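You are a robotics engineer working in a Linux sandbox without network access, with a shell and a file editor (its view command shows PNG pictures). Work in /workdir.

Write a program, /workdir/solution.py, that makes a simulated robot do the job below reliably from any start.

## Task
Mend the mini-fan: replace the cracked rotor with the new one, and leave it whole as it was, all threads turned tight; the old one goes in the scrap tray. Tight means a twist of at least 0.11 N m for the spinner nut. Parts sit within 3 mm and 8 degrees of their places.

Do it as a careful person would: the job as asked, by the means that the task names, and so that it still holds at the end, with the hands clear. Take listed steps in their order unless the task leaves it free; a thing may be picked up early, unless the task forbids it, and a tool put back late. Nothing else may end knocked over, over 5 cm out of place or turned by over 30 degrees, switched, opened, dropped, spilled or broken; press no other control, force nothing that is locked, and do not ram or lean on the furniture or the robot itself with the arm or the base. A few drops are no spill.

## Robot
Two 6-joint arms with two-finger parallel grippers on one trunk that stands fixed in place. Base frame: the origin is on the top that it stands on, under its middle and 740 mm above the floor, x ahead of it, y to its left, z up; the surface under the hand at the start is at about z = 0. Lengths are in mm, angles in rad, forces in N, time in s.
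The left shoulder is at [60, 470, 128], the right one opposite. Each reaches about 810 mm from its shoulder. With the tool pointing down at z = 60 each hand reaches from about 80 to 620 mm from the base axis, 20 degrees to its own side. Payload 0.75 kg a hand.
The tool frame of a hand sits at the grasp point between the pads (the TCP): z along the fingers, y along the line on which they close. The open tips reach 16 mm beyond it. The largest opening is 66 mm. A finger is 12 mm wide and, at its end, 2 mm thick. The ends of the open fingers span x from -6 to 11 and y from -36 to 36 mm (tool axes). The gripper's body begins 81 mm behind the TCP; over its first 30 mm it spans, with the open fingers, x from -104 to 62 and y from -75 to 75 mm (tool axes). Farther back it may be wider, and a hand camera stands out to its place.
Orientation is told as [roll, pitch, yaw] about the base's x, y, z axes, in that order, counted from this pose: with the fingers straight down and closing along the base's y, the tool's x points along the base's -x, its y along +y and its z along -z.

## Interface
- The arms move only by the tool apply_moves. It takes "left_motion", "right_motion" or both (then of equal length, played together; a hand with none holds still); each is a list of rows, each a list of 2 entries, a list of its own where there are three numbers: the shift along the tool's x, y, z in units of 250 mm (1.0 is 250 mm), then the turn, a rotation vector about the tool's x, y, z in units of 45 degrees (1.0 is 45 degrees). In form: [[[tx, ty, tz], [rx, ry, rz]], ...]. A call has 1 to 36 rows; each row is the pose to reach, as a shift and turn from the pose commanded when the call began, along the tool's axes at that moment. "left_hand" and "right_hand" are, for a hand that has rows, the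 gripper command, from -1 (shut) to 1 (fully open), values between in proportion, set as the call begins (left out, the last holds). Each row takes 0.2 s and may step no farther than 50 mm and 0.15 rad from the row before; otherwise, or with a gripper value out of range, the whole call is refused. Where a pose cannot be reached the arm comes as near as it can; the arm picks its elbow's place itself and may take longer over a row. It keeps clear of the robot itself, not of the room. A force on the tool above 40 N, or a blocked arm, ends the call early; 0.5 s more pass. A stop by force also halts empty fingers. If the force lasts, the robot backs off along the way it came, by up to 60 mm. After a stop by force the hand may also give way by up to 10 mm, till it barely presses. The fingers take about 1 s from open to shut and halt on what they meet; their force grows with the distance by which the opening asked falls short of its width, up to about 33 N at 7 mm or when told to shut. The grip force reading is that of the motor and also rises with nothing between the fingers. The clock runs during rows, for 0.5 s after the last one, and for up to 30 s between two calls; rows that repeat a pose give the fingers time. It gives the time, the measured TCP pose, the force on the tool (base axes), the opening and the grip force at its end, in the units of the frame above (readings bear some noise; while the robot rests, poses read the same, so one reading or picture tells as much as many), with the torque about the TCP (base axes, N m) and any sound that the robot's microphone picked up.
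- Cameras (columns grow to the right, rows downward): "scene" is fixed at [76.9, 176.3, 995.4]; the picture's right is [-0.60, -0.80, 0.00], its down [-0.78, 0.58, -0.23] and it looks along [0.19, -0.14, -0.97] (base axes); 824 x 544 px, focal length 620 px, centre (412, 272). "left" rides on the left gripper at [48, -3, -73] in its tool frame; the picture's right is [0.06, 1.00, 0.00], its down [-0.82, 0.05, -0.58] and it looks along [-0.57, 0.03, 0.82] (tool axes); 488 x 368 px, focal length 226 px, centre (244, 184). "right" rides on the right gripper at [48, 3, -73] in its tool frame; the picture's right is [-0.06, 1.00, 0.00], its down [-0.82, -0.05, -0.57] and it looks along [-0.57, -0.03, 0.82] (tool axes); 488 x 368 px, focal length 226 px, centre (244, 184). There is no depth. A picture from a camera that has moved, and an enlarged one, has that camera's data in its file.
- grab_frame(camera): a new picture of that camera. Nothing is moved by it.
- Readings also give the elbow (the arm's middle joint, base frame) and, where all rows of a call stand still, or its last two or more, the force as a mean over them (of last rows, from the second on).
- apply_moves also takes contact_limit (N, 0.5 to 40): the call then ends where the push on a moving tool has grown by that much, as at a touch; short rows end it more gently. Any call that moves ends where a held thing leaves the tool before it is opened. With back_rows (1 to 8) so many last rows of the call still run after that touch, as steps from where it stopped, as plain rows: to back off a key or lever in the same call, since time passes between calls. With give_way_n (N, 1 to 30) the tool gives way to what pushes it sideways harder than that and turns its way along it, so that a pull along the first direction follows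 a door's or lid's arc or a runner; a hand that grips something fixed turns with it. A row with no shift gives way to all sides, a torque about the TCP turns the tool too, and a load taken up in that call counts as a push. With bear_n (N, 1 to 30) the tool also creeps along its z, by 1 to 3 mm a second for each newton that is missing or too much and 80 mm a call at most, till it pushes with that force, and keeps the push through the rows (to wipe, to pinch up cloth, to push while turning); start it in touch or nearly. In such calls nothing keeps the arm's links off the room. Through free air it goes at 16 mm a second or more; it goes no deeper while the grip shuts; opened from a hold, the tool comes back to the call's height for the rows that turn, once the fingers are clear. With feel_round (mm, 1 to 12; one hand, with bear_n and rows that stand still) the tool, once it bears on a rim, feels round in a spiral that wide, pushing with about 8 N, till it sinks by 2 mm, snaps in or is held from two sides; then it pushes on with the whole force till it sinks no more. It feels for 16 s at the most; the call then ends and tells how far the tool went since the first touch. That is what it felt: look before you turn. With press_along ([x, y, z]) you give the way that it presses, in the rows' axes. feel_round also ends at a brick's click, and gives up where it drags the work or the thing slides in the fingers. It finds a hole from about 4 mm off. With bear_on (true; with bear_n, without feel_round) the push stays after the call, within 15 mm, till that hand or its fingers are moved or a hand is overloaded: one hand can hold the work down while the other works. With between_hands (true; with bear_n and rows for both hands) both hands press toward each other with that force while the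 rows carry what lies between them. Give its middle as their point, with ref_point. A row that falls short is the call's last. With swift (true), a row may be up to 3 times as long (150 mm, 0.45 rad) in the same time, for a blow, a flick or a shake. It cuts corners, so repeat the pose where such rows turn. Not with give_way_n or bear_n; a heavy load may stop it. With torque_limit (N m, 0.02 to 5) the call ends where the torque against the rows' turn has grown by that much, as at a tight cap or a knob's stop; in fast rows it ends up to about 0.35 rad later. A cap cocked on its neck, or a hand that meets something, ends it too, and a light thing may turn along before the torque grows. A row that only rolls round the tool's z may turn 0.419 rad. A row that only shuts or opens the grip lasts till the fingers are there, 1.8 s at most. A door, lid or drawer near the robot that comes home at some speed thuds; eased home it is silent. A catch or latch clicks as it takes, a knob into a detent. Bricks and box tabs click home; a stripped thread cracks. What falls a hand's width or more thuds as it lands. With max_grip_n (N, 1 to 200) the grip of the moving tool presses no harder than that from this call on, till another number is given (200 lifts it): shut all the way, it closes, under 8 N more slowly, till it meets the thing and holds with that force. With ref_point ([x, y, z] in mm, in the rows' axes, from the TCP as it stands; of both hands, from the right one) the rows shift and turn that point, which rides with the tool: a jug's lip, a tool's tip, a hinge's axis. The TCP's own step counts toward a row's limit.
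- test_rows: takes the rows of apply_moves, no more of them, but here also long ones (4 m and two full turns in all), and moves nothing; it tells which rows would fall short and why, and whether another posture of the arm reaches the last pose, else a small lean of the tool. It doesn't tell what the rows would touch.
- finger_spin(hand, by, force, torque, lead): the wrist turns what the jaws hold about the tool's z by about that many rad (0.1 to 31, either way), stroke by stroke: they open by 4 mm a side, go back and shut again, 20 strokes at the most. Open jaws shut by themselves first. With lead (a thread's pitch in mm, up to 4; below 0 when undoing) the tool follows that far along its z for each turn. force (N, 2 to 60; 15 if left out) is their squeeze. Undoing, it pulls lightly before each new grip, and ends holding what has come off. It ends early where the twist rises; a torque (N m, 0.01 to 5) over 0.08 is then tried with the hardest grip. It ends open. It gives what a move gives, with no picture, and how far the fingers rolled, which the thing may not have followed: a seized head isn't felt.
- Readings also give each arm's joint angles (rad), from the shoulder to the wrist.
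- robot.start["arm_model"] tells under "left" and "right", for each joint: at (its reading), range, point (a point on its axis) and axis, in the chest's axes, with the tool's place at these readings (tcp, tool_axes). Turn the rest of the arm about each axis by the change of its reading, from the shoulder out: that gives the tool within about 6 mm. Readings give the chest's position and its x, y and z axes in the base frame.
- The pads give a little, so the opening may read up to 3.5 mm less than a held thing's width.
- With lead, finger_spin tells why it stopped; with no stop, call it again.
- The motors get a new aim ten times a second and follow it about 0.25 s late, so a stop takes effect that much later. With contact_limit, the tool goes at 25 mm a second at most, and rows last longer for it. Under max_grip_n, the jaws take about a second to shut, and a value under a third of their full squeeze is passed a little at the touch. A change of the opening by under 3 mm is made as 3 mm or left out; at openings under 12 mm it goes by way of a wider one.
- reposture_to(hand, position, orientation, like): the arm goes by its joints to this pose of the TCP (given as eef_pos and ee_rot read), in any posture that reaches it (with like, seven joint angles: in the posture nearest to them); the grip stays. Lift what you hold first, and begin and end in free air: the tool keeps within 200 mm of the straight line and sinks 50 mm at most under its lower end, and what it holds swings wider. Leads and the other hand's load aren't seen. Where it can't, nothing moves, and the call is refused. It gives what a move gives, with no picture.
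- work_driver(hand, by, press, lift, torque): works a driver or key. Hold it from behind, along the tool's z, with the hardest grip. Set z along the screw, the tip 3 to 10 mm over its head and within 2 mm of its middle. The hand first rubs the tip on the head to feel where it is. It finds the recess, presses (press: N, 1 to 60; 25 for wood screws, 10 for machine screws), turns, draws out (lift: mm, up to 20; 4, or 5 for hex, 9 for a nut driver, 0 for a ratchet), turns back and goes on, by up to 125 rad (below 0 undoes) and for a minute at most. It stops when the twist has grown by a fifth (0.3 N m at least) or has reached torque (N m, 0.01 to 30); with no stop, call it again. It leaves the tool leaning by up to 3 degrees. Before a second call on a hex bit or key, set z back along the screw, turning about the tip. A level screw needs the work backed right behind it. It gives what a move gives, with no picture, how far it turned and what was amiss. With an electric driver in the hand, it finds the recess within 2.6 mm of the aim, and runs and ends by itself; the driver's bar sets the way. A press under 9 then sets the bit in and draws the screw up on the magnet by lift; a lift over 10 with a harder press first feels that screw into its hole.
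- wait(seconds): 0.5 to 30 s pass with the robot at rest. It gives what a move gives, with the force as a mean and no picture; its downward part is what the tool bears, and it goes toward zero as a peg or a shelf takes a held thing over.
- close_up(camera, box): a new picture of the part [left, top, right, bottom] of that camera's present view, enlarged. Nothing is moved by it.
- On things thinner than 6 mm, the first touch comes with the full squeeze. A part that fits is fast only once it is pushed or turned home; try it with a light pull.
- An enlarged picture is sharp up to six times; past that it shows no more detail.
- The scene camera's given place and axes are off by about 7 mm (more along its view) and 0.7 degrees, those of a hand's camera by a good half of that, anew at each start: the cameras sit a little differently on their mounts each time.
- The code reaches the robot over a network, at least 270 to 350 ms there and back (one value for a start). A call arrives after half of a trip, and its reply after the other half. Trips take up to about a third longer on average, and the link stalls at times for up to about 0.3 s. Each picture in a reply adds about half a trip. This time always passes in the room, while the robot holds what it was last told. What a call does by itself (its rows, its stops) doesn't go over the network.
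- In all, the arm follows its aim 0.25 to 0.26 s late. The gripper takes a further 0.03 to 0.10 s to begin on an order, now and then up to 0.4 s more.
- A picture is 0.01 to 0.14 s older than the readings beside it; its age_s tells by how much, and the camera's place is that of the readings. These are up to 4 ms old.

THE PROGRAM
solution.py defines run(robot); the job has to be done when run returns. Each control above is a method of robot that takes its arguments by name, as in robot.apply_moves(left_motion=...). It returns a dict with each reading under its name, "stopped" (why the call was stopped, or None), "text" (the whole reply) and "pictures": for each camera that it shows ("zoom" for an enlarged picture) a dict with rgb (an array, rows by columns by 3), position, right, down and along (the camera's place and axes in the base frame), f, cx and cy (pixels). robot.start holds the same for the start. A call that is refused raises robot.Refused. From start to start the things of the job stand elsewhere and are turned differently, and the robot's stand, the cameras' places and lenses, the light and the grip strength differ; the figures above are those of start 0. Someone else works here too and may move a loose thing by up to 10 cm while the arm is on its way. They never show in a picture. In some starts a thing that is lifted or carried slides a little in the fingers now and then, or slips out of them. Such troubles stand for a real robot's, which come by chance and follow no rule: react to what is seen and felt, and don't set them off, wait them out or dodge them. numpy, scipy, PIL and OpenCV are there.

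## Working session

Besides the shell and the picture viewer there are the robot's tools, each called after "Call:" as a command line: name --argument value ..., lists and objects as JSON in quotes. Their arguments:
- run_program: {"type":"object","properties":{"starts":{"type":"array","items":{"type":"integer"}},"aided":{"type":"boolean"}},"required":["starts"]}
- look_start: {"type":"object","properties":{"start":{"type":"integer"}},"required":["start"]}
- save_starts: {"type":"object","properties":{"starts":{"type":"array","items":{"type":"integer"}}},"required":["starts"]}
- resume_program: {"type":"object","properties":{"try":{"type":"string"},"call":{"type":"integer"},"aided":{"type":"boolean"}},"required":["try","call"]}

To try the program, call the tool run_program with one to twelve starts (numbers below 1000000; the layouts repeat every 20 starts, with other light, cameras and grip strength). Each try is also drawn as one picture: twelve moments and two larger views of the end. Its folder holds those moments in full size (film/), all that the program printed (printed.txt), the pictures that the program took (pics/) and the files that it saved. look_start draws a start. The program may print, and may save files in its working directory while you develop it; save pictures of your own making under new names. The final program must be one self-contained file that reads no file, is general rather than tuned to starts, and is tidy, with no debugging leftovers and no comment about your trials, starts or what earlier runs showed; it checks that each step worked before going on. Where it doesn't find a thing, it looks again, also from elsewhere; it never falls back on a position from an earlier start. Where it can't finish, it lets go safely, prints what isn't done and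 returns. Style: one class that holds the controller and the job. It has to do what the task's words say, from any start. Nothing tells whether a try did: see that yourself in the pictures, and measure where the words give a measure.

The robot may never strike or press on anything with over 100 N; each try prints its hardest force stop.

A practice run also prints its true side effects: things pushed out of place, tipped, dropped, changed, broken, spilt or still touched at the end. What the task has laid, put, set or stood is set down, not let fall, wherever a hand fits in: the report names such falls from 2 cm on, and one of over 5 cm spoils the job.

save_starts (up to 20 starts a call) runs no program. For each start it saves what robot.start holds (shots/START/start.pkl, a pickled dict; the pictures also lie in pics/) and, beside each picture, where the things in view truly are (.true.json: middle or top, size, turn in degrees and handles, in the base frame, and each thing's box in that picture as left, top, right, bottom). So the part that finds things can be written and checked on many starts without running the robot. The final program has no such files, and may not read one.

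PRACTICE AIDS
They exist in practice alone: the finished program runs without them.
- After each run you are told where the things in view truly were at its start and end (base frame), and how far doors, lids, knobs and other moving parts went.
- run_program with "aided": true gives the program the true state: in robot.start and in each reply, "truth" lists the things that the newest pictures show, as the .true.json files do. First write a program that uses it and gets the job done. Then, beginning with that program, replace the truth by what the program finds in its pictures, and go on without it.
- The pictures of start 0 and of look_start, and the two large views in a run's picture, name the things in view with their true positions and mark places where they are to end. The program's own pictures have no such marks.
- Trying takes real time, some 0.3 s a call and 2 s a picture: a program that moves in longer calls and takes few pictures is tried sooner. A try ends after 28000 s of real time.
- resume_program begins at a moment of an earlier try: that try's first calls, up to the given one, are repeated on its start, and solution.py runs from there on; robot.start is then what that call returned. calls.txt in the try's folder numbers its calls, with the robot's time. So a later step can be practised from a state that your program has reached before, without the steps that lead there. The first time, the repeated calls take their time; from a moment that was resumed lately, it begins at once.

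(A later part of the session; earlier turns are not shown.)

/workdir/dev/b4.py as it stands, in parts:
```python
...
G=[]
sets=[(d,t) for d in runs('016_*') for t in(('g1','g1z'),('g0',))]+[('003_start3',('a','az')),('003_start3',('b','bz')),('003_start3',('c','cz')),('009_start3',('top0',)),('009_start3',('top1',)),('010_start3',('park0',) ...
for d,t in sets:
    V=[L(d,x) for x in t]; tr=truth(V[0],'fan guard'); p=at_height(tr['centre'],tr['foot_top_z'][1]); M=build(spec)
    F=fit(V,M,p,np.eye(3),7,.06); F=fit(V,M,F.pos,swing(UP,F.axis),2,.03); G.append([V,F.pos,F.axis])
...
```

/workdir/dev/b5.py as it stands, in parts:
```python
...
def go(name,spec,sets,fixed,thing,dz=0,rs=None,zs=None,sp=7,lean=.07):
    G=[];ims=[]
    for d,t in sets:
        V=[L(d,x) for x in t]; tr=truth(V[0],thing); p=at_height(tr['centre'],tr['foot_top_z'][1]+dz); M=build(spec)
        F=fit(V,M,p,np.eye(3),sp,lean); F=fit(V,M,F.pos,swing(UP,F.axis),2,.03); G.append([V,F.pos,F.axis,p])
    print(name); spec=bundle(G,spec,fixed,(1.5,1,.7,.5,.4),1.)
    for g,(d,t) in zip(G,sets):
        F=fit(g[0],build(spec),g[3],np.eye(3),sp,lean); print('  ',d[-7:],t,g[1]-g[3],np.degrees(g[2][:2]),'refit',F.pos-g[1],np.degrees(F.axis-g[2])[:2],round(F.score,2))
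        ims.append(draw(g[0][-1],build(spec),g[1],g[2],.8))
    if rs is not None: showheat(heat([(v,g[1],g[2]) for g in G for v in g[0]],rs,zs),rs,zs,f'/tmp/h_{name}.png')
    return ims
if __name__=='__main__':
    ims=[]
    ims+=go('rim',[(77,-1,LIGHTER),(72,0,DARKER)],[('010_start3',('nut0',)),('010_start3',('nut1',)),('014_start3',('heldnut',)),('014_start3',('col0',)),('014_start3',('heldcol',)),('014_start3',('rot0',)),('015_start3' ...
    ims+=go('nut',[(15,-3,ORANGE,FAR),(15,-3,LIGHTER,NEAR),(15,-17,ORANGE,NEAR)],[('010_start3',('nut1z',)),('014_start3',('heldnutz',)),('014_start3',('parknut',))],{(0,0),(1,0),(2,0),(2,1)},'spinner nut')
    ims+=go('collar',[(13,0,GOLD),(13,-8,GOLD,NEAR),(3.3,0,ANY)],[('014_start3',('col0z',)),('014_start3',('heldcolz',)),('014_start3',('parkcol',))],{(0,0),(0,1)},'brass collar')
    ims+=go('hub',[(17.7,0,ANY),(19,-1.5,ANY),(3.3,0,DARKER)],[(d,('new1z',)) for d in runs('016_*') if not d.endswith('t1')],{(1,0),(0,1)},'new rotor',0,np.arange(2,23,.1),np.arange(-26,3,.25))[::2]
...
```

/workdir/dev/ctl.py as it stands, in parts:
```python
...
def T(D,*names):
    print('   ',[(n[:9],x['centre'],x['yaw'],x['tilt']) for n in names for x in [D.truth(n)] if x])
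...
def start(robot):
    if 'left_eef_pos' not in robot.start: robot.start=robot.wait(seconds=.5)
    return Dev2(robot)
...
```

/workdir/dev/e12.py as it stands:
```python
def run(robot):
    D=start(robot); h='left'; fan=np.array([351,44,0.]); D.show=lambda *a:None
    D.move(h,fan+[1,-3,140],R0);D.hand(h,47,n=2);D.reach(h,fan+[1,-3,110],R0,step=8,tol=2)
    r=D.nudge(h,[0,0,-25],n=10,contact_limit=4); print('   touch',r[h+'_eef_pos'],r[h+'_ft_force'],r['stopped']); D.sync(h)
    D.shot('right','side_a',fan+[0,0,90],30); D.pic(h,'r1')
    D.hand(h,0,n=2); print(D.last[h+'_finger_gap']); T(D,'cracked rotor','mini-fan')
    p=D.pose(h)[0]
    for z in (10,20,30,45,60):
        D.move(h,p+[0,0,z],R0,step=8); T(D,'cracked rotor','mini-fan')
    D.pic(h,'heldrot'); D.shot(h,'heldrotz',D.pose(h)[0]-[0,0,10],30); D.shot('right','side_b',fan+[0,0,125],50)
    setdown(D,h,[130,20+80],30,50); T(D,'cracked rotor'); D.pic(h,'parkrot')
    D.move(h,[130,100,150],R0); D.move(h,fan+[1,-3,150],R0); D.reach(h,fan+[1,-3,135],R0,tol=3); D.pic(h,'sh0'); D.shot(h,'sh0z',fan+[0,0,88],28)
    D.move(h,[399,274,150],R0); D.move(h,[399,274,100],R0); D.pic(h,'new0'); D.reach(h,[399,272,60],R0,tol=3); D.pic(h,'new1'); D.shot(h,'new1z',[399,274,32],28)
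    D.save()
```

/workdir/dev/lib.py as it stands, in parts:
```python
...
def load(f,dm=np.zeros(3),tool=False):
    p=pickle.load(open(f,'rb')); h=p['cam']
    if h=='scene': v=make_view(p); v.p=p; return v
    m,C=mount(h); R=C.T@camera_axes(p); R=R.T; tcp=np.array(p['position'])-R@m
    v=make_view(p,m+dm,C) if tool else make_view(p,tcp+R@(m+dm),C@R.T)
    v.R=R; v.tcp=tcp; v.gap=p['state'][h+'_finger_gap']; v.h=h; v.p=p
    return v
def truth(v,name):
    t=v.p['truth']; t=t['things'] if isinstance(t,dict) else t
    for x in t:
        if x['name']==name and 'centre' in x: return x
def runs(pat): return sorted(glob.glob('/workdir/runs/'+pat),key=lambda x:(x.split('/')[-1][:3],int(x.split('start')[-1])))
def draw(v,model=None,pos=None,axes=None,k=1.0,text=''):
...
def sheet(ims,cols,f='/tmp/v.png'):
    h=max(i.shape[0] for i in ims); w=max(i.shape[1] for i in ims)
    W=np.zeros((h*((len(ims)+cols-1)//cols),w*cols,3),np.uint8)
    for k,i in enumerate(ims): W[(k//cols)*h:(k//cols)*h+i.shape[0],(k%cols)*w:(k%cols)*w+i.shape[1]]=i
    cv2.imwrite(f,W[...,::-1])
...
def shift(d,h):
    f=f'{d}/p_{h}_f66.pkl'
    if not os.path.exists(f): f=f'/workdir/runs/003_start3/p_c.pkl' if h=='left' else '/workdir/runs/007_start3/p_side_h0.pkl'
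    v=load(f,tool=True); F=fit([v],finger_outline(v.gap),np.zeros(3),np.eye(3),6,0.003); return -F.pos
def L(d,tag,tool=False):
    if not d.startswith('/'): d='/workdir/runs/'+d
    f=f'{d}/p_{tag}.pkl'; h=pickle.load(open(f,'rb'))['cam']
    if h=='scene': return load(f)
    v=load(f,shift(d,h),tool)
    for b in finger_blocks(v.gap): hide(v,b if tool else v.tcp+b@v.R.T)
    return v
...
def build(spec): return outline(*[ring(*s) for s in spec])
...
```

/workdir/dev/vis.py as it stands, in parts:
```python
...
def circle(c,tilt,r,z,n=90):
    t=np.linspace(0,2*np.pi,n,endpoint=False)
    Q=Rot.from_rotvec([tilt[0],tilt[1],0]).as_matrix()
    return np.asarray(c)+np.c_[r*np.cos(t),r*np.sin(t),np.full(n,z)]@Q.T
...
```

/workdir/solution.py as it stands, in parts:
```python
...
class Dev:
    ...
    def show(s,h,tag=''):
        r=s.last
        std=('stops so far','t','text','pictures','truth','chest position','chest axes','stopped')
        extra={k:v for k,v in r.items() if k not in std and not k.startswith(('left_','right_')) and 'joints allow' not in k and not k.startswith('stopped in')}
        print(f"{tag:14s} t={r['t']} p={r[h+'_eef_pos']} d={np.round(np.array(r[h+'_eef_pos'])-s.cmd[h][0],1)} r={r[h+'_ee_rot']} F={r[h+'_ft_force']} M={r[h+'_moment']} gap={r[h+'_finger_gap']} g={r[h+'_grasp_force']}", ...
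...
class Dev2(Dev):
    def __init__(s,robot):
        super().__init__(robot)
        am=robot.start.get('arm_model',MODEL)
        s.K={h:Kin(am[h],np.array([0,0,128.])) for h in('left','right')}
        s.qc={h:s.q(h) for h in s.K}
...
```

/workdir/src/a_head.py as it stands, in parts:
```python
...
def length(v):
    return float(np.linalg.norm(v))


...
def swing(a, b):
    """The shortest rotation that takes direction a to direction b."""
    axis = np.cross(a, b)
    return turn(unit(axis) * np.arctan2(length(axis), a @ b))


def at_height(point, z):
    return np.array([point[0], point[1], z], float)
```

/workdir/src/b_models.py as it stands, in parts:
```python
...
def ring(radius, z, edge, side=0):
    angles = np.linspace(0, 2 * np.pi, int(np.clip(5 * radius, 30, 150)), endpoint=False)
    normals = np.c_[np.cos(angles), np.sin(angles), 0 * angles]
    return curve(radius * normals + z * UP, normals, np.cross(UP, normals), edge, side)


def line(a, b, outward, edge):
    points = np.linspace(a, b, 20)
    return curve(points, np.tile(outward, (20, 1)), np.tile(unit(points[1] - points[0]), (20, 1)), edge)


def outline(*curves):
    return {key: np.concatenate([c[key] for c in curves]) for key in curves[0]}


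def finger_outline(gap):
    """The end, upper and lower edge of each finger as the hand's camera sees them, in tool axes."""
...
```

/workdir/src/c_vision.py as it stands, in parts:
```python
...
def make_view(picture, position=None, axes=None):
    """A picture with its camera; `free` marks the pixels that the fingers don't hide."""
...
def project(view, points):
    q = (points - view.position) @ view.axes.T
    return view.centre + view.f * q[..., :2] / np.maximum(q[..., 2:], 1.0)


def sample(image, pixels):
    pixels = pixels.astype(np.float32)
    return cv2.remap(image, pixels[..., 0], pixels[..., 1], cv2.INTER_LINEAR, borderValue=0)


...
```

```bash
cd /workdir && cat > dev/b6.py <<'E'
exec(open('/workdir/dev/b5.py').read().replace("__name__=='__main__'","0"))
COOL=(-.5,0,.5)
GU=build([(18,0,ANY),(20,-2,COOL,FAR),(77,-32.7,COOL),(40.1,-14.5,WIRE),(58.2,-21.6,WIRE)])
for d,t in [(d,('g1','g1z')) for d in runs('016_*')]+[('003_start3',('a','az')),('003_start3',('b','bz')),('003_start3',('c','cz')),('009_start3',('top0',)),('010_start3',('park0',))]:
    V=[L(d,x) for x in t]; tr=truth(V[0],'fan guard'); p=at_height(tr['centre'],tr['foot_top_z'][1])
    F=fit(V,GU,p,np.eye(3),7,.06); print(d[-7:],V[0].h,V[0].tcp,F.pos-p,np.degrees(F.axis[:2]),round(F.score,2),'tool',V[0].R.T@(F.pos-V[0].tcp))
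rim=[(77,0,LIGHTER),(72,0,DARKER)]
go('nut',rim+[(15,17,ORANGE,FAR),(15,17,LIGHTER,NEAR),(15,3,ORANGE,NEAR)],[('010_start3',('nut1','nut1z'))],{(0,0),(0,1),(1,1),(4,0)},'mini-fan',-13)
go('col',rim+[(13,2.7,GOLD),(3.3,2.7,ANY)],[('014_start3',('col0','col0z'))],{(0,0),(0,1),(1,1),(2,0)},'mini-fan',-13)
go('hub',rim+[(17.5,-5.3,ANY),(19,-6.8,ANY)],[('014_start3',('rot0','rot0z'))],{(0,0),(0,1),(1,1),(2,0)},'mini-fan',-13)
go('cap',rim+[(21,-29.3,ANY),(22,-30.3,ANY)],[('015_start3',('sh0','sh0z'))],{(0,0),(0,1),(1,1)},'mini-fan',-13)
v=L('014_start3','heldcolz'); F=fit([v],build([(13,0,GOLD),(13,-8,GOLD,NEAR),(3.3,0,ANY)]),v.tcp-[0,0,12],np.eye(3),5,.06); print(v.R.T@(F.pos-v.tcp))
v=L('015_start3','heldrotz'); F=fit([v],build([(17.5,0,ANY),(19,-1.5,ANY),(3.3,0,DARKER)]),v.tcp-[0,0,12],np.eye(3),5,.06); print(v.R.T@(F.pos-v.tcp),F.score)
E
python3 dev/b6.py 2>&1 | cut -c1-200
```

```text
_start0 left [354.63  88.62 161.31] [ 1.27  3.02 -1.91] [ 0.08 -1.2 ] 0.68 tool [-1.8   4.37 32.22]
_start1 left [356.54  37.25 160.68] [ 1.08  2.51 -1.73] [1.52 0.04] 0.71 tool [ 0.48  5.25 31.41]
_start2 left [355.21  39.2  160.66] [-1.75  2.09  3.44] [2.96 1.98] 0.78 tool [ 1.98  2.74 26.23]
_start4 right [354.76  -7.46 159.4 ] [-2.31  3.48 -0.7 ] [ 0.35 -1.54] 0.7 tool [ 1.96  1.15 29.1 ]
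_start5 left [304.44  40.14 160.57] [ 1.85 -0.21  0.39] [-1.12 -0.99] 0.86 tool [-2.48 -0.62 29.16]
_start6 right [304.82  -8.39 159.35] [-1.24 -4.85 -1.92] [2.7  0.47] 0.67 tool [ 1.   -6.21 30.33]
_start7 left [356.6  140.52 162.81] [ 3.54  2.22 -1.56] [-1.2  -1.86] 0.72 tool [-2.12  1.58 33.36]
_start9 right [306.39  -9.57 155.51] [0.13 0.32 0.22] [ 1.1  -0.99] 0.68 tool [ 1.17  0.28 24.3 ]
start11 right [355.87  -8.44 160.96] [-0.04  4.45 -0.22] [-2.06 -0.53] 0.71 tool [ 0.91  3.15 30.16]
start16 right [355.27 -57.54 157.34] [-1.48  5.92  1.85] [-0.53 -1.85] 0.7 tool [ 1.61  3.65 24.47]
start18 left [358.78 138.08 165.3 ] [-2.57  2.79 -0.77] [3.37 1.05] 0.69 tool [ 6.53  4.81 35.02]
start19 left [354.08  37.82 159.65] [-6.27 -6.87  1.49] [0.43 3.41] 0.68 tool [ 5.34 -4.75 27.14]
_start3 left [356.12  40.67 202.31] [  8.04  -3.05 -10.86] [-4.21 -1.99] 0.9 tool [-6.79 -3.36 82.2 ]
_start3 left [356.22  38.99 152.87] [  4.4   -3.87 -10.97] [-4.2  -2.06] 0.86 tool [-3.72 -3.55 32.72]
_start3 left [355.35  37.5  155.06] [  4.83  -3.78 -10.47] [-4.33 -1.99] 0.81 tool [-4.65 -1.67 34.49]
_start3 left [357.48  36.83 131.91] [  3.55  -4.02 -11.44] [-4.47 -1.58] 0.72 tool [-1.02  0.23 11.36]
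_start3 left [121.63 220.76  62.52] [  6.49  -3.88 -11.81] [-4.23 -2.09] 0.92 tool [-0.91  0.31 11.33]
nut
ring(77.00, 0.00, [(0.33, 0.33, 0.33)])  sd 0.00 0.00 inl 0.98 n 96
ring(72.04, -0.00, [(-0.33, -0.33, -0.33)])  sd 0.09 0.00 inl 0.97 n 103
ring(14.55, 16.50, [(0.7, -0.35, -0.35), -1])  sd 0.09 0.46 inl 1.00 n 80
ring(14.47, 16.76, [(0.33, 0.33, 0.33), 1])  sd 0.14 0.68 inl 0.96 n 48
ring(15.00, 3.29, [(0.7, -0.35, -0.35), 1])  sd 0.00 0.68 inl 0.98 n 48
   _start3 ('nut1', 'nut1z') [  6.46  -3.24 -10.06] [-4.58 -2.05] refit [-0. -0.  0.] [ 0. -0.] 0.98
col
ring(77.00, 0.00, [(0.33, 0.33, 0.33)])  sd 0.00 0.00 inl 0.99 n 82
ring(72.16, -0.00, [(-0.33, -0.33, -0.33)])  sd 0.09 0.00 inl 0.98 n 87
ring(13.00, 2.48, [(0.25, 0.45, -0.7)])  sd 0.00 0.21 inl 1.00 n 128
ring(3.43, 2.69, [1])  sd 0.04 0.30 inl 0.60 n 60
   _start3 ('col0', 'col0z') [ 6.33 -3.13 -9.86] [-4.   -1.58] refit [-0.01 -0.    0.01] [-0. -0.] 0.92
hub
ring(77.00, -0.00, [(0.33, 0.33, 0.33)])  sd 0.00 0.00 inl 0.99 n 80
ring(72.18, 0.00, [(-0.33, -0.33, -0.33)])  sd 0.09 0.00 inl 0.98 n 85
ring(17.50, -5.23, [1])  sd 0.00 0.19 inl 0.72 n 174
ring(19.01, -6.81, [1])  sd 0.04 0.22 inl 0.87 n 190
   _start3 ('rot0', 'rot0z') [  5.59  -3.56 -10.09] [-4.42 -2.34] refit [-0.   -0.    0.01] [0.01 0.  ] 0.86
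cap
ring(77.00, 0.00, [(0.33, 0.33, 0.33)])  sd 0.00 0.00 inl 0.99 n 85
ring(72.15, -0.00, [(-0.33, -0.33, -0.33)])  sd 0.09 0.00 inl 1.00 n 89
ring(21.95, -29.84, [1])  sd 0.06 0.38 inl 0.81 n 218
ring(21.95, -29.88, [1])  sd 0.06 0.38 inl 0.81 n 218
   _start3 ('sh0', 'sh0z') [  5.92  -3.46 -10.  ] [-4.3 -1.9] refit [0.02 0.02 0.02] [0.05 0.02] 0.86
[-2.91  0.47 16.33]
[ 0.03  0.39 12.69] 0.7401129943502824
```

```bash
cd /workdir && grep -n "touch\|hand " runs/014_start3/printed.txt | cut -c1-190 | tail -8; grep -n "touch\|hand " runs/015_start3/printed.txt | cut -c1-190 | tail -5; python3 - <<'E'
exec(open('/workdir/dev/lib.py').read())
v=L('014_start3','heldcolz'); print(v.tcp,truth(v,'brass collar'))
v=L('015_start3','heldrotz'); print(v.tcp,truth(v,'cracked rotor'))
v=L('009_start3','top0'); print(v.tcp,truth(v,'fan guard'))
for d,t in(('003_start3','c'),('010_start3','nut1'),('014_start3','parkcol'),('014_start3','col0z'),('014_start3','heldcolz'),('014_start3','heldnutz')):
    v=load(f'/workdir/runs/{d}/p_{t}.pkl',tool=True); F=fit([v],finger_outline(v.gap),np.zeros(3),np.eye(3),6,0.003); print(t,v.gap,F.pos,F.score)
E
```

```text
1:   touch [239.6, 151.8, 21.4] [0.6, 0.5, 2.9] stopped in row 9 (left hand): the force on the tool changed by as much as was asked; the commanded pose now lies on the row's line, as far alo
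6:   touch [239.3, 215.2, 24.2] [1.5, -1.3, 0.9] stopped in row 5 (left hand): the force on the tool changed by as much as was asked; the commanded pose now lies on the row's line, as far al
1:   touch [353.5, 38.6, 90.7] [0.3, -0.3, 4.3] None
9:   touch [131.8, 98.3, 32.8] [0.3, -0.2, 2.8] stopped in row 6 (left hand): the force on the tool changed by as much as was asked; the commanded pose now lies on the row's line, as far alo
[352.02  39.38 133.65] {'name': 'brass collar', 'centre': [351.0, 44.0, 124.0], 'size': [26.0, 26.0, 8.0], 'yaw': -66.0, 'tilt': 0, 'foot_top_z': [120.0, 128.0]}
[353.09  39.31 148.8 ] {'name': 'cracked rotor', 'centre': [353.0, 45.0, 135.0], 'size': [126.0, 121.0, 24.0], 'yaw': -66.0, 'tilt': 0, 'foot_top_z': [122.0, 147.0]}
[357.48  36.83 131.91] {'name': 'fan guard', 'centre': [355.0, 41.0, 110.0], 'size': [154.0, 154.0, 42.0], 'yaw': -89.0, 'tilt': 1, 'foot_top_z': [88.0, 132.0]}
c 0.0 [ 0.92  1.34 -7.22] 0.6666666666666666
nut1 65.5 [-0.97  2.03 -1.62] 1.0
parkcol 40.0 [-1.31  1.78 -1.03] 0.9014084507042254
col0z 43.6 [-1.07  1.76 -0.92] 0.9375
heldcolz 23.0 [-0.85  1.92 -1.75] 0.6697247706422018
heldnutz 27.7 [-1.1   1.93 -1.25] 0.6909090909090909
```

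```bash
cd /workdir && sed -i "s#003_start3/p_c.pkl#014_start3/p_col0z.pkl#" dev/lib.py && cat > dev/b7.py <<'E'
exec(open('/workdir/dev/lib.py').read())
spec=[(8.7,0,ANY),(10.5,-1.8,ANY)]; G=[]; ims=[]
for d in runs('016_*'):
    V=[L(d,'side_h1')]; sg=1 if V[0].h=='right' else -1; p=at_height(truth(V[0],'mini-fan')['centre'],69)+[0,-91.5*sg,0]; ax=np.array([0,-sg,0.])
    F=fit(V,build(spec),p,swing(UP,ax),7,.04); G.append([V,F.pos,F.axis,p]); print(d[-7:],V[0].h,F.pos-p,F.axis,round(F.score,2))
    ims.append(draw(V[0],build(spec),F.pos,F.axis,.8)[::-1,::-1])
sheet(ims,4)
E
python3 dev/b7.py
```

```text
_start0 right [  2.82 -10.14   6.82] [ 0. -1.  0.] 0.23
_start1 right [11.43 -9.77  5.61] [-0.04 -1.   -0.01] 0.91
_start2 right [-2.31 -1.37  4.14] [ 0.04 -1.   -0.  ] 0.96
_start4 left [ 0.27 -0.2  -6.77] [-0.  1. -0.] 0.18
_start5 right [-10.25  -5.17  -6.11] [ 0.03 -1.    0.01] 0.95
_start6 left [-5.1  -1.46 -1.54] [0. 1. 0.] 0.2
_start7 right [ 4.51 -6.02  7.11] [-0.   -1.   -0.01] 0.94
_start9 left [0.35 6.13 1.3 ] [-0.01  1.    0.  ] 0.94
start11 left [5.8  5.57 5.47] [-0.01  1.   -0.02] 0.93
start16 left [6.54 5.83 7.51] [-0.02  1.   -0.02] 0.89
start18 right [-10.8   -2.15  -4.95] [ 0.03 -1.    0.01] 0.96
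start19 right [ 6.84 -5.86  2.52] [-0.03 -1.   -0.01] 0.96
```

View /tmp/v.png

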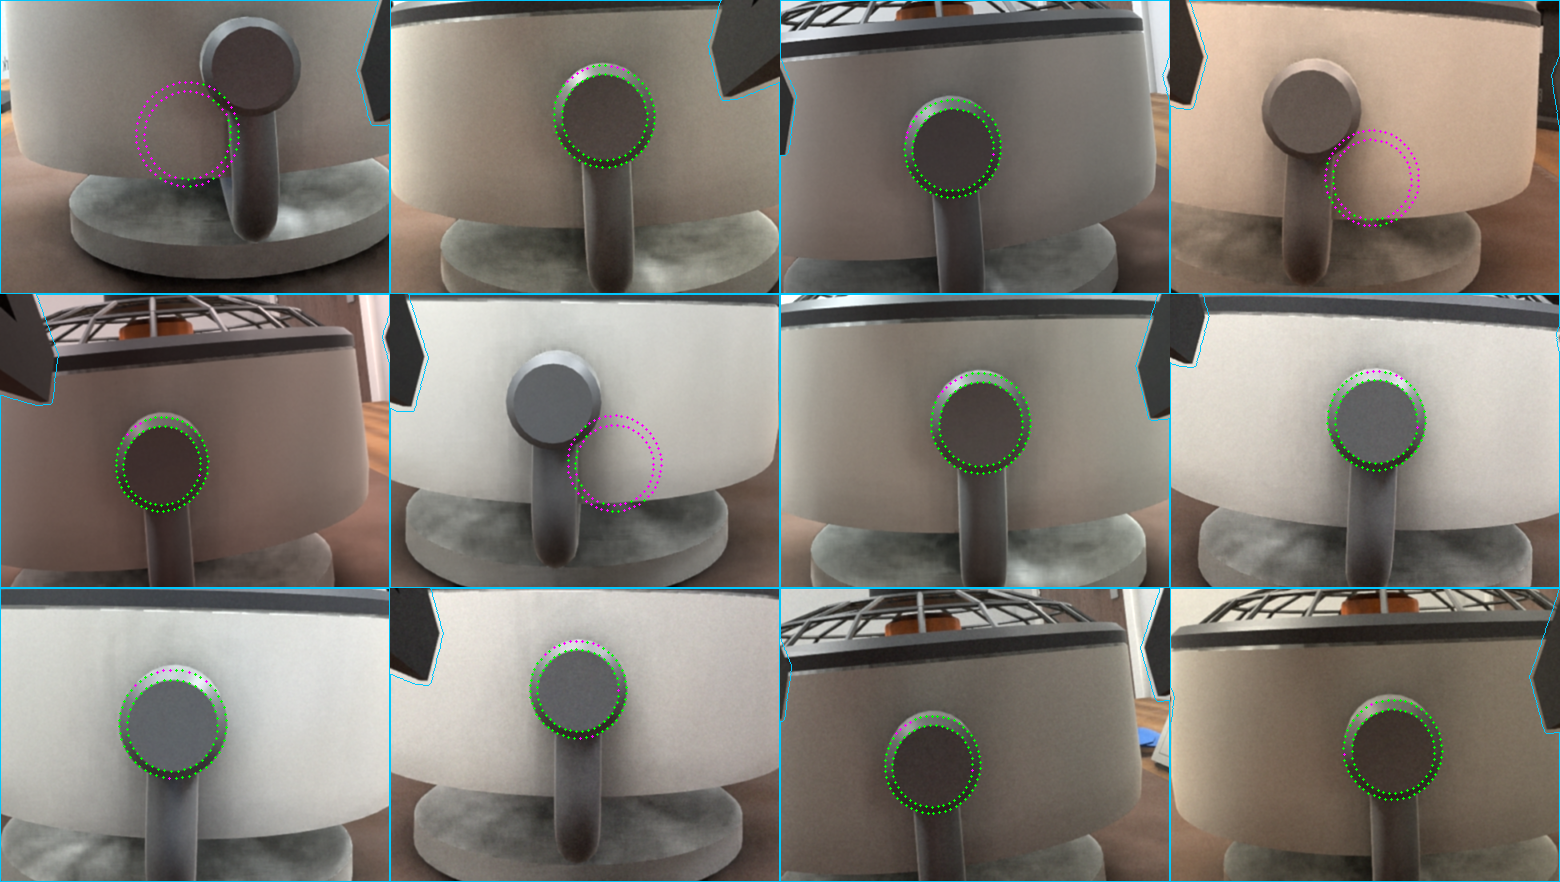

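```bash
cd /workdir && cat >> src/c_vision.py <<'E'

def flatten(view, centre, axes, radius, grain):
    """The view redrawn on the plane through `centre`, at `grain` mm a pixel, and where it is valid."""
    n = int(np.ceil(radius / grain))
    steps = np.arange(-n, n + 1) * grain
    points = centre + steps[None, :, None] * axes[:, 0] + steps[:, None, None] * axes[:, 1]
    pixels = project(view, points)
    coarse = grain * view.f / length(centre - view.position)
    rgb = cv2.GaussianBlur(view.rgb, (0, 0), 0.4 * coarse) if coarse > 1.5 else view.rgb
    valid = (sample(view.free, pixels) > 0) & ((points - view.position) @ view.axes[2] > 10)
    return sample(rgb, pixels), cv2.erode(valid.astype(np.uint8), np.ones((3, 3), np.uint8)).astype(np.float32)


def best_places(score, centre, axes, grain, radius, apart):
    """The highest separate peaks of a map made by flatten, as (score, place)."""
    n = len(score) // 2
    rows, columns = np.mgrid[-n:n + 1, -n:n + 1] * grain
    score = np.where(np.hypot(rows, columns) <= radius, score, -1.0)
    places = []
    for _ in range(4):
        k = np.unravel_index(np.argmax(score), score.shape)
        if score[k] <= 0:
            break
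        places.append((float(score[k]), centre + columns[k] * axes[:, 0] + rows[k] * axes[:, 1]))
        score[np.hypot(rows - rows[k], columns - columns[k]) < apart] = -1.0
    return places


def search_outline(view, model, centre, axes, radius):
    """Places near `centre` where the picture's edges run as the model's do."""
    size = np.abs(model["point"][:, :2]).max()
    grain = 0.35 + size / 90
    n = int(np.ceil(size / grain)) + 1
    shown = (model["side"] * (model["normal"] @ axes.T @ (view.position - centre)) >= 0)
    heights = np.round(model["point"][:, 2] / (3 * grain)).astype(int)
    total = 0
    for height in np.unique(heights[shown]):
        chosen = shown & (heights == height)
        points, normals = model["point"][chosen], model["normal"][chosen]
        rgb, valid = flatten(view, centre + points[:, 2].mean() * axes[:, 2], axes, radius + size, grain)
        rgb = np.log(rgb + 20)
        doubled = (cv2.Sobel(rgb, -1, 1, 0) + 1j * cv2.Sobel(rgb, -1, 0, 1)) ** 2
        parts = [cv2.GaussianBlur(p.sum(2) * valid, (0, 0), 1.2) for p in (doubled.real, doubled.imag, abs(doubled))]
        kernel = np.zeros((2 * n + 1, 2 * n + 1), np.complex64)
        cells = np.round(points[:, :2] / grain).astype(int) + n
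        np.add.at(kernel, (cells[:, 1], cells[:, 0]), (normals[:, 0] + 1j * normals[:, 1]) ** 2)
        for field, weights in ((parts[0], kernel.real), (parts[1], kernel.imag)):
            total = total + cv2.filter2D(field / (parts[2] + 0.1), -1, weights.copy(), borderType=cv2.BORDER_CONSTANT)
    return best_places(total / shown.sum(), centre, axes, grain, radius, 0.3 * size)

E
cat > dev/b8.py <<'E'
exec(open('/workdir/dev/lib.py').read())
import time
COOL=(-.5,0,.5)
def spokes(r,z):
    c=ring(r,z,WIRE); c['normal'],c['tangent']=c['tangent'],c['normal']; return c
GS=outline(ring(20,-2,ANY),spokes(27,-12),spokes(33,-13),ring(40.1,-14.5,WIRE),spokes(49,-18),ring(58.2,-21.6,WIRE),ring(67,-30,ANY),ring(77,-32.7,ANY))
for s in range(20):
    st=pickle.load(open(f'shots/{s}/start.pkl','rb')); v=make_view(st['pictures']['scene'])
    T=json.load(open(glob.glob(f'shots/{s}/**/*scene*.true.json',recursive=True)[0]))['things']; c=[x['centre'] for x in T if x['name']=='mini-fan']
    t=time.time(); P=search_outline(v,GS,np.array([330,0,131.]),np.eye(3),350)
    print(s,c,[(round(a,2),np.round(b[:2]-c[0][:2]) if c else b) for a,b in P[:3]],round(time.time()-t,2))
for d in runs('016_*'):
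    v=L(d,'scene'); c=truth(v,'mini-fan')['centre']; P=search_outline(v,GS,np.array([330,0,131.]),np.eye(3),350)
    w=L(d,'g0'); Q=search_outline(w,GS,at_height(c,131)+[20,20,0],np.eye(3),120)
    u=L(d,'side_h0'); sg=1 if u.h=='right' else -1; p=at_height(c,69)+[0,-91.5*sg,0]; R=search_outline(u,outline(ring(9,0,ANY),ring(11,-2,ANY)),p,swing(UP,np.array([0,-sg,0.])),45)
    n=L(d,'new0'); cn=at_height(truth(n,'new rotor')['centre'],32); N=search_outline(n,outline(ring(17.5,0,ANY),ring(19,-1.5,ANY),ring(3.3,0,ANY)),cn,np.eye(3),100)
    f=lambda P,c:[(round(a,2),np.round(b-c).astype(int).tolist()) for a,b in P[:2]]
    print(d[-7:],f(P,at_height(c,131)),f(Q,at_height(c,131)),f(R,p),f(N,cn))
E
python3 dev/b8.py | sed 's/array//g'
```

```text
0 [[355.0, 90.0, 57.0]] [(0.45, ([-6.,  0.])), (0.19, ([-29.,  -4.])), (0.18, ([165.,  12.]))] 0.81
1 [[355.0, 40.0, 57.0]] [(0.3, ([-2.,  3.])), (0.18, ([ -84., -246.])), (0.16, ([ 145., -134.]))] 0.78
2 [[355.0, 40.0, 57.0]] [(0.31, ([-18.,  -1.])), (0.21, ([-38.,   9.])), (0.16, ([-88., 195.]))] 0.8
3 [[355.0, 40.0, 57.0]] [(0.5, ([-13.,  -5.])), (0.17, ([-36.,  -9.])), (0.16, ([161.,  15.]))] 0.78
4 [[355.0, -10.0, 57.0]] [(0.38, ([-6.,  4.])), (0.2, ([167.,  17.])), (0.17, ([-27.,  -4.]))] 0.79
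5 [[305.0, 40.0, 57.0]] [(0.49, ([5., 5.])), (0.21, ([-17.,  -4.])), (0.16, ([173.,  12.]))] 0.77
6 [[305.0, -10.0, 57.0]] [(0.42, ([-3., -4.])), (0.17, ([-21.,  10.])), (0.14, ([168.,  21.]))] 0.77
7 [[355.0, 140.0, 57.0]] [(0.41, ([-12., -13.])), (0.16, ([-23., -34.])), (0.13, ([ 158., -175.]))] 0.76
8 [[355.0, 40.0, 57.0]] [(0.47, ([-9., -0.])), (0.19, ([-31.,  -9.])), (0.17, ([159.,   7.]))] 0.79
9 [[305.0, -10.0, 57.0]] [(0.27, ([-17.,   8.])), (0.17, ([158.,  70.])), (0.14, ([172.,  51.]))] 0.77
10 [[355.0, 40.0, 57.0]] [(0.46, ([-9.,  9.])), (0.21, ([-32.,   5.])), (0.17, ([158.,  17.]))] 0.76
11 [[355.0, -10.0, 57.0]] [(0.34, ([-8., -6.])), (0.19, ([-64., 186.])), (0.18, ([-30.,   6.]))] 0.77
12 [[355.0, 40.0, 57.0]] [(0.33, ([-2.,  8.])), (0.2, ([169.,  17.])), (0.17, ([-24.,  17.]))] 0.78
13 [[355.0, 40.0, 57.0]] [(0.36, ([-12.,  -0.])), (0.2, ([-35.,  -4.])), (0.17, ([155.,  23.]))] 0.76
14 [[355.0, 40.0, 57.0]] [(0.45, ([-13.,   6.])), (0.18, ([-35.,  14.])), (0.17, ([147.,  15.]))] 0.78
15 [[355.0, 40.0, 57.0]] [(0.48, ([16., -0.])), (0.2, ([-7., -6.])), (0.19, ([197.,  23.]))] 0.79
16 [[355.0, -60.0, 57.0]] [(0.34, ([17., -9.])), (0.17, ([197.,  -5.])), (0.15, ([  3., -27.]))] 0.75
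17 [[355.0, 40.0, 57.0]] [(0.45, ([-20.,  -6.])), (0.14, ([146.,  11.])), (0.13, ([ 176., -121.]))] 0.75
18 [[355.0, 140.0, 57.0]] [(0.49, ([-2., 19.])), (0.18, ([-25.,  16.])), (0.17, ([170.,  30.]))] 0.76
19 [[355.0, 40.0, 57.0]] [(0.32, ([  0., -13.])), (0.19, ([-20., -24.])), (0.17, ([ 199., -148.]))] 0.78
_start0 [(0.44, [-6, 0, 0]), (0.19, [-29, -4, 0])] [(0.39, [1, 4, 0]), (0.11, [15, -14, 0])] [(0.64, [18, 0, 20]), (0.48, [21, 0, 20])] [(0.88, [1, 7, 0]), (0.49, [-17, -27, 0])]
_start1 [(0.41, [-2, 3, 0]), (0.18, [-18, -16, 0])] [(0.37, [-2, 2, 0]), (0.11, [12, -55, 0])] [(0.68, [12, 0, 5]), (0.47, [16, 0, 5])] [(0.86, [-1, 3, 0]), (0.47, [-24, -29, 0])]
_start2 [(0.38, [-18, -1, 0]), (0.21, [-38, 9, 0])] [(0.37, [-4, 2, 0]), (0.11, [10, -55, 0])] [(0.6, [-2, 0, 6]), (0.47, [0, 0, 3])] [(0.85, [-4, -6, 0]), (0.51, [-17, -43, 0])]
_start4 [(0.48, [-6, 4, 0]), (0.19, [-24, -10, 0])] [(0.4, [-2, 6, 0]), (0.12, [18, 19, 0])] [(0.77, [15, 0, 7]), (0.52, [13, 0, 9])] [(0.88, [-7, -12, 0]), (0.45, [-40, 13, 0])]
_start5 [(0.49, [6, 5, 0]), (0.21, [-16, -4, 0])] [(0.4, [2, 1, 0]), (0.12, [24, 14, 0])] [(0.59, [-10, 0, -6]), (0.44, [-14, 0, -6])] [(0.87, [7, 4, 0]), (0.49, [0, -32, 0])]
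_start6 [(0.44, [-3, -4, 0]), (0.19, [170, 17, 0])] [(0.37, [-4, -5, 0]), (0.15, [139, 14, 0])] [(0.72, [9, 0, 12]), (0.58, [9, 0, 8])] [(0.89, [-6, 6, 0]), (0.46, [-34, -24, 0])]
_start7 [(0.45, [-12, -13, 0]), (0.18, [-62, -335, 0])] [(0.42, [4, 4, 0]), (0.11, [13, -54, 0])] [(0.63, [5, 0, 7]), (0.46, [2, 0, 9])] [(0.86, [7, 6, 0]), (0.51, [-11, -27, 0])]
_start9 [(0.18, [-17, 6, 0]), (0.14, [-16, 168, 0])] [(0.36, [-2, 2, 0]), (0.1, [18, 15, 0])] [(0.73, [0, 0, 1]), (0.53, [0, 0, -2])] [(0.87, [-4, -5, 0]), (0.49, [-22, -38, 0])]
start11 [(0.37, [-8, -6, 0]), (0.19, [-29, 6, 0])] [(0.42, [1, 6, 0]), (0.12, [24, -44, 0])] [(0.73, [6, 0, 5]), (0.55, [6, 0, 2])] [(0.86, [-1, -3, 0]), (0.49, [-21, -36, 0])]
start16 [(0.42, [17, -9, 0]), (0.21, [-3, 263, 0])] [(0.43, [0, 8, 0]), (0.12, [19, 21, 0])] [(0.76, [7, 0, 6]), (0.5, [9, 0, 8])] [(0.87, [-1, -1, 0]), (0.45, [3, -38, 0])]
start18 [(0.48, [-2, 19, 0]), (0.19, [-25, 16, 0])] [(0.38, [-7, 2, 0]), (0.16, [136, 13, 0])] [(0.6, [-11, 0, -5]), (0.47, [-13, 0, -2])] [(0.73, [-3, -10, 0]), (0.47, [-4, -46, 0])]
start19 [(0.44, [0, -13, 0]), (0.19, [-19, -27, 0])] [(0.38, [-8, -9, 0]), (0.11, [10, -23, 0])] [(0.6, [8, 0, 2]), (0.45, [5, 0, 4])] [(0.82, [0, -11, 0]), (0.46, [-28, -39, 0])]
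```

```bash
cd /workdir
python3 - <<'E'
import pickle,numpy as np
d=pickle.load(open('/workdir/shots/3/start.pkl','rb')); print(d['arm_model']['left']['range'], d['arm_model']['left'].keys(), d['chest position'], d['chest axes'], list(d.keys()))
exec(open('/workdir/dev/lib.py').read())
ims=[]
for s in(5,6,16,18):
    v=L(f'016_start{s}','scene'); im,ok=flatten(v,np.array([250,0,0.]),np.array([[0,-1,0],[-1,0,0],[0,0,-1.]]).T,620,1.4); im=np.clip(im*1.3,0,255).astype(np.uint8)[200:720].copy()
    for x in range(-100,600,100): y=int(443-(x-250)/1.4-200); cv2.line(im,(0,y),(15,y),(255,255,0)); cv2.putText(im,str(x),(18,y+4),0,.4,(255,255,0))
    for Y in range(-500,600,100): u=int(443-Y/1.4); cv2.line(im,(u,505),(u,520),(255,255,0)); cv2.putText(im,str(Y),(u-12,500),0,.4,(255,255,0))
    cv2.circle(im,(443,int(443+250/1.4-200)),int(50/1.4),(0,255,0))
    for sg in(1,-1): cv2.circle(im,(int(443+sg*470/1.4),int(443+190/1.4-200)),int(115/1.4),(0,255,0))
    ims.append(im)
sheet(ims,2)
E
```

```text
[[-3.05433, 3.05433], [-1.81514, 1.22173], [0.0, 0.0], [0.03491, 3.10669], [-3.05433, 3.05433], [-1.8326, 2.19911], [-3.05433, 3.05433]] dict_keys(['at', 'range', 'point', 'axis', 'slides', 'tcp', 'tool_axes']) [-0.0, 0.1, 128.1] [[1.0, 0.0004, 0.0], [-0.0004, 1.0, 0.0], [0.0, 0.0, 1.0]] ['stopped', 'text', 't', 'left_eef_pos', 'left_ee_rot', 'left_ft_force', 'left_moment', 'left_finger_gap', 'left_grasp_force', 'left_joint angles', 'left_elbow', 'right_eef_pos', 'right_ee_rot', 'right_ft_force', 'right_moment', 'right_finger_gap', 'right_grasp_force', 'right_joint angles', 'right_elbow', 'chest position', 'chest axes', 'pictures', 'arm_model']
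```

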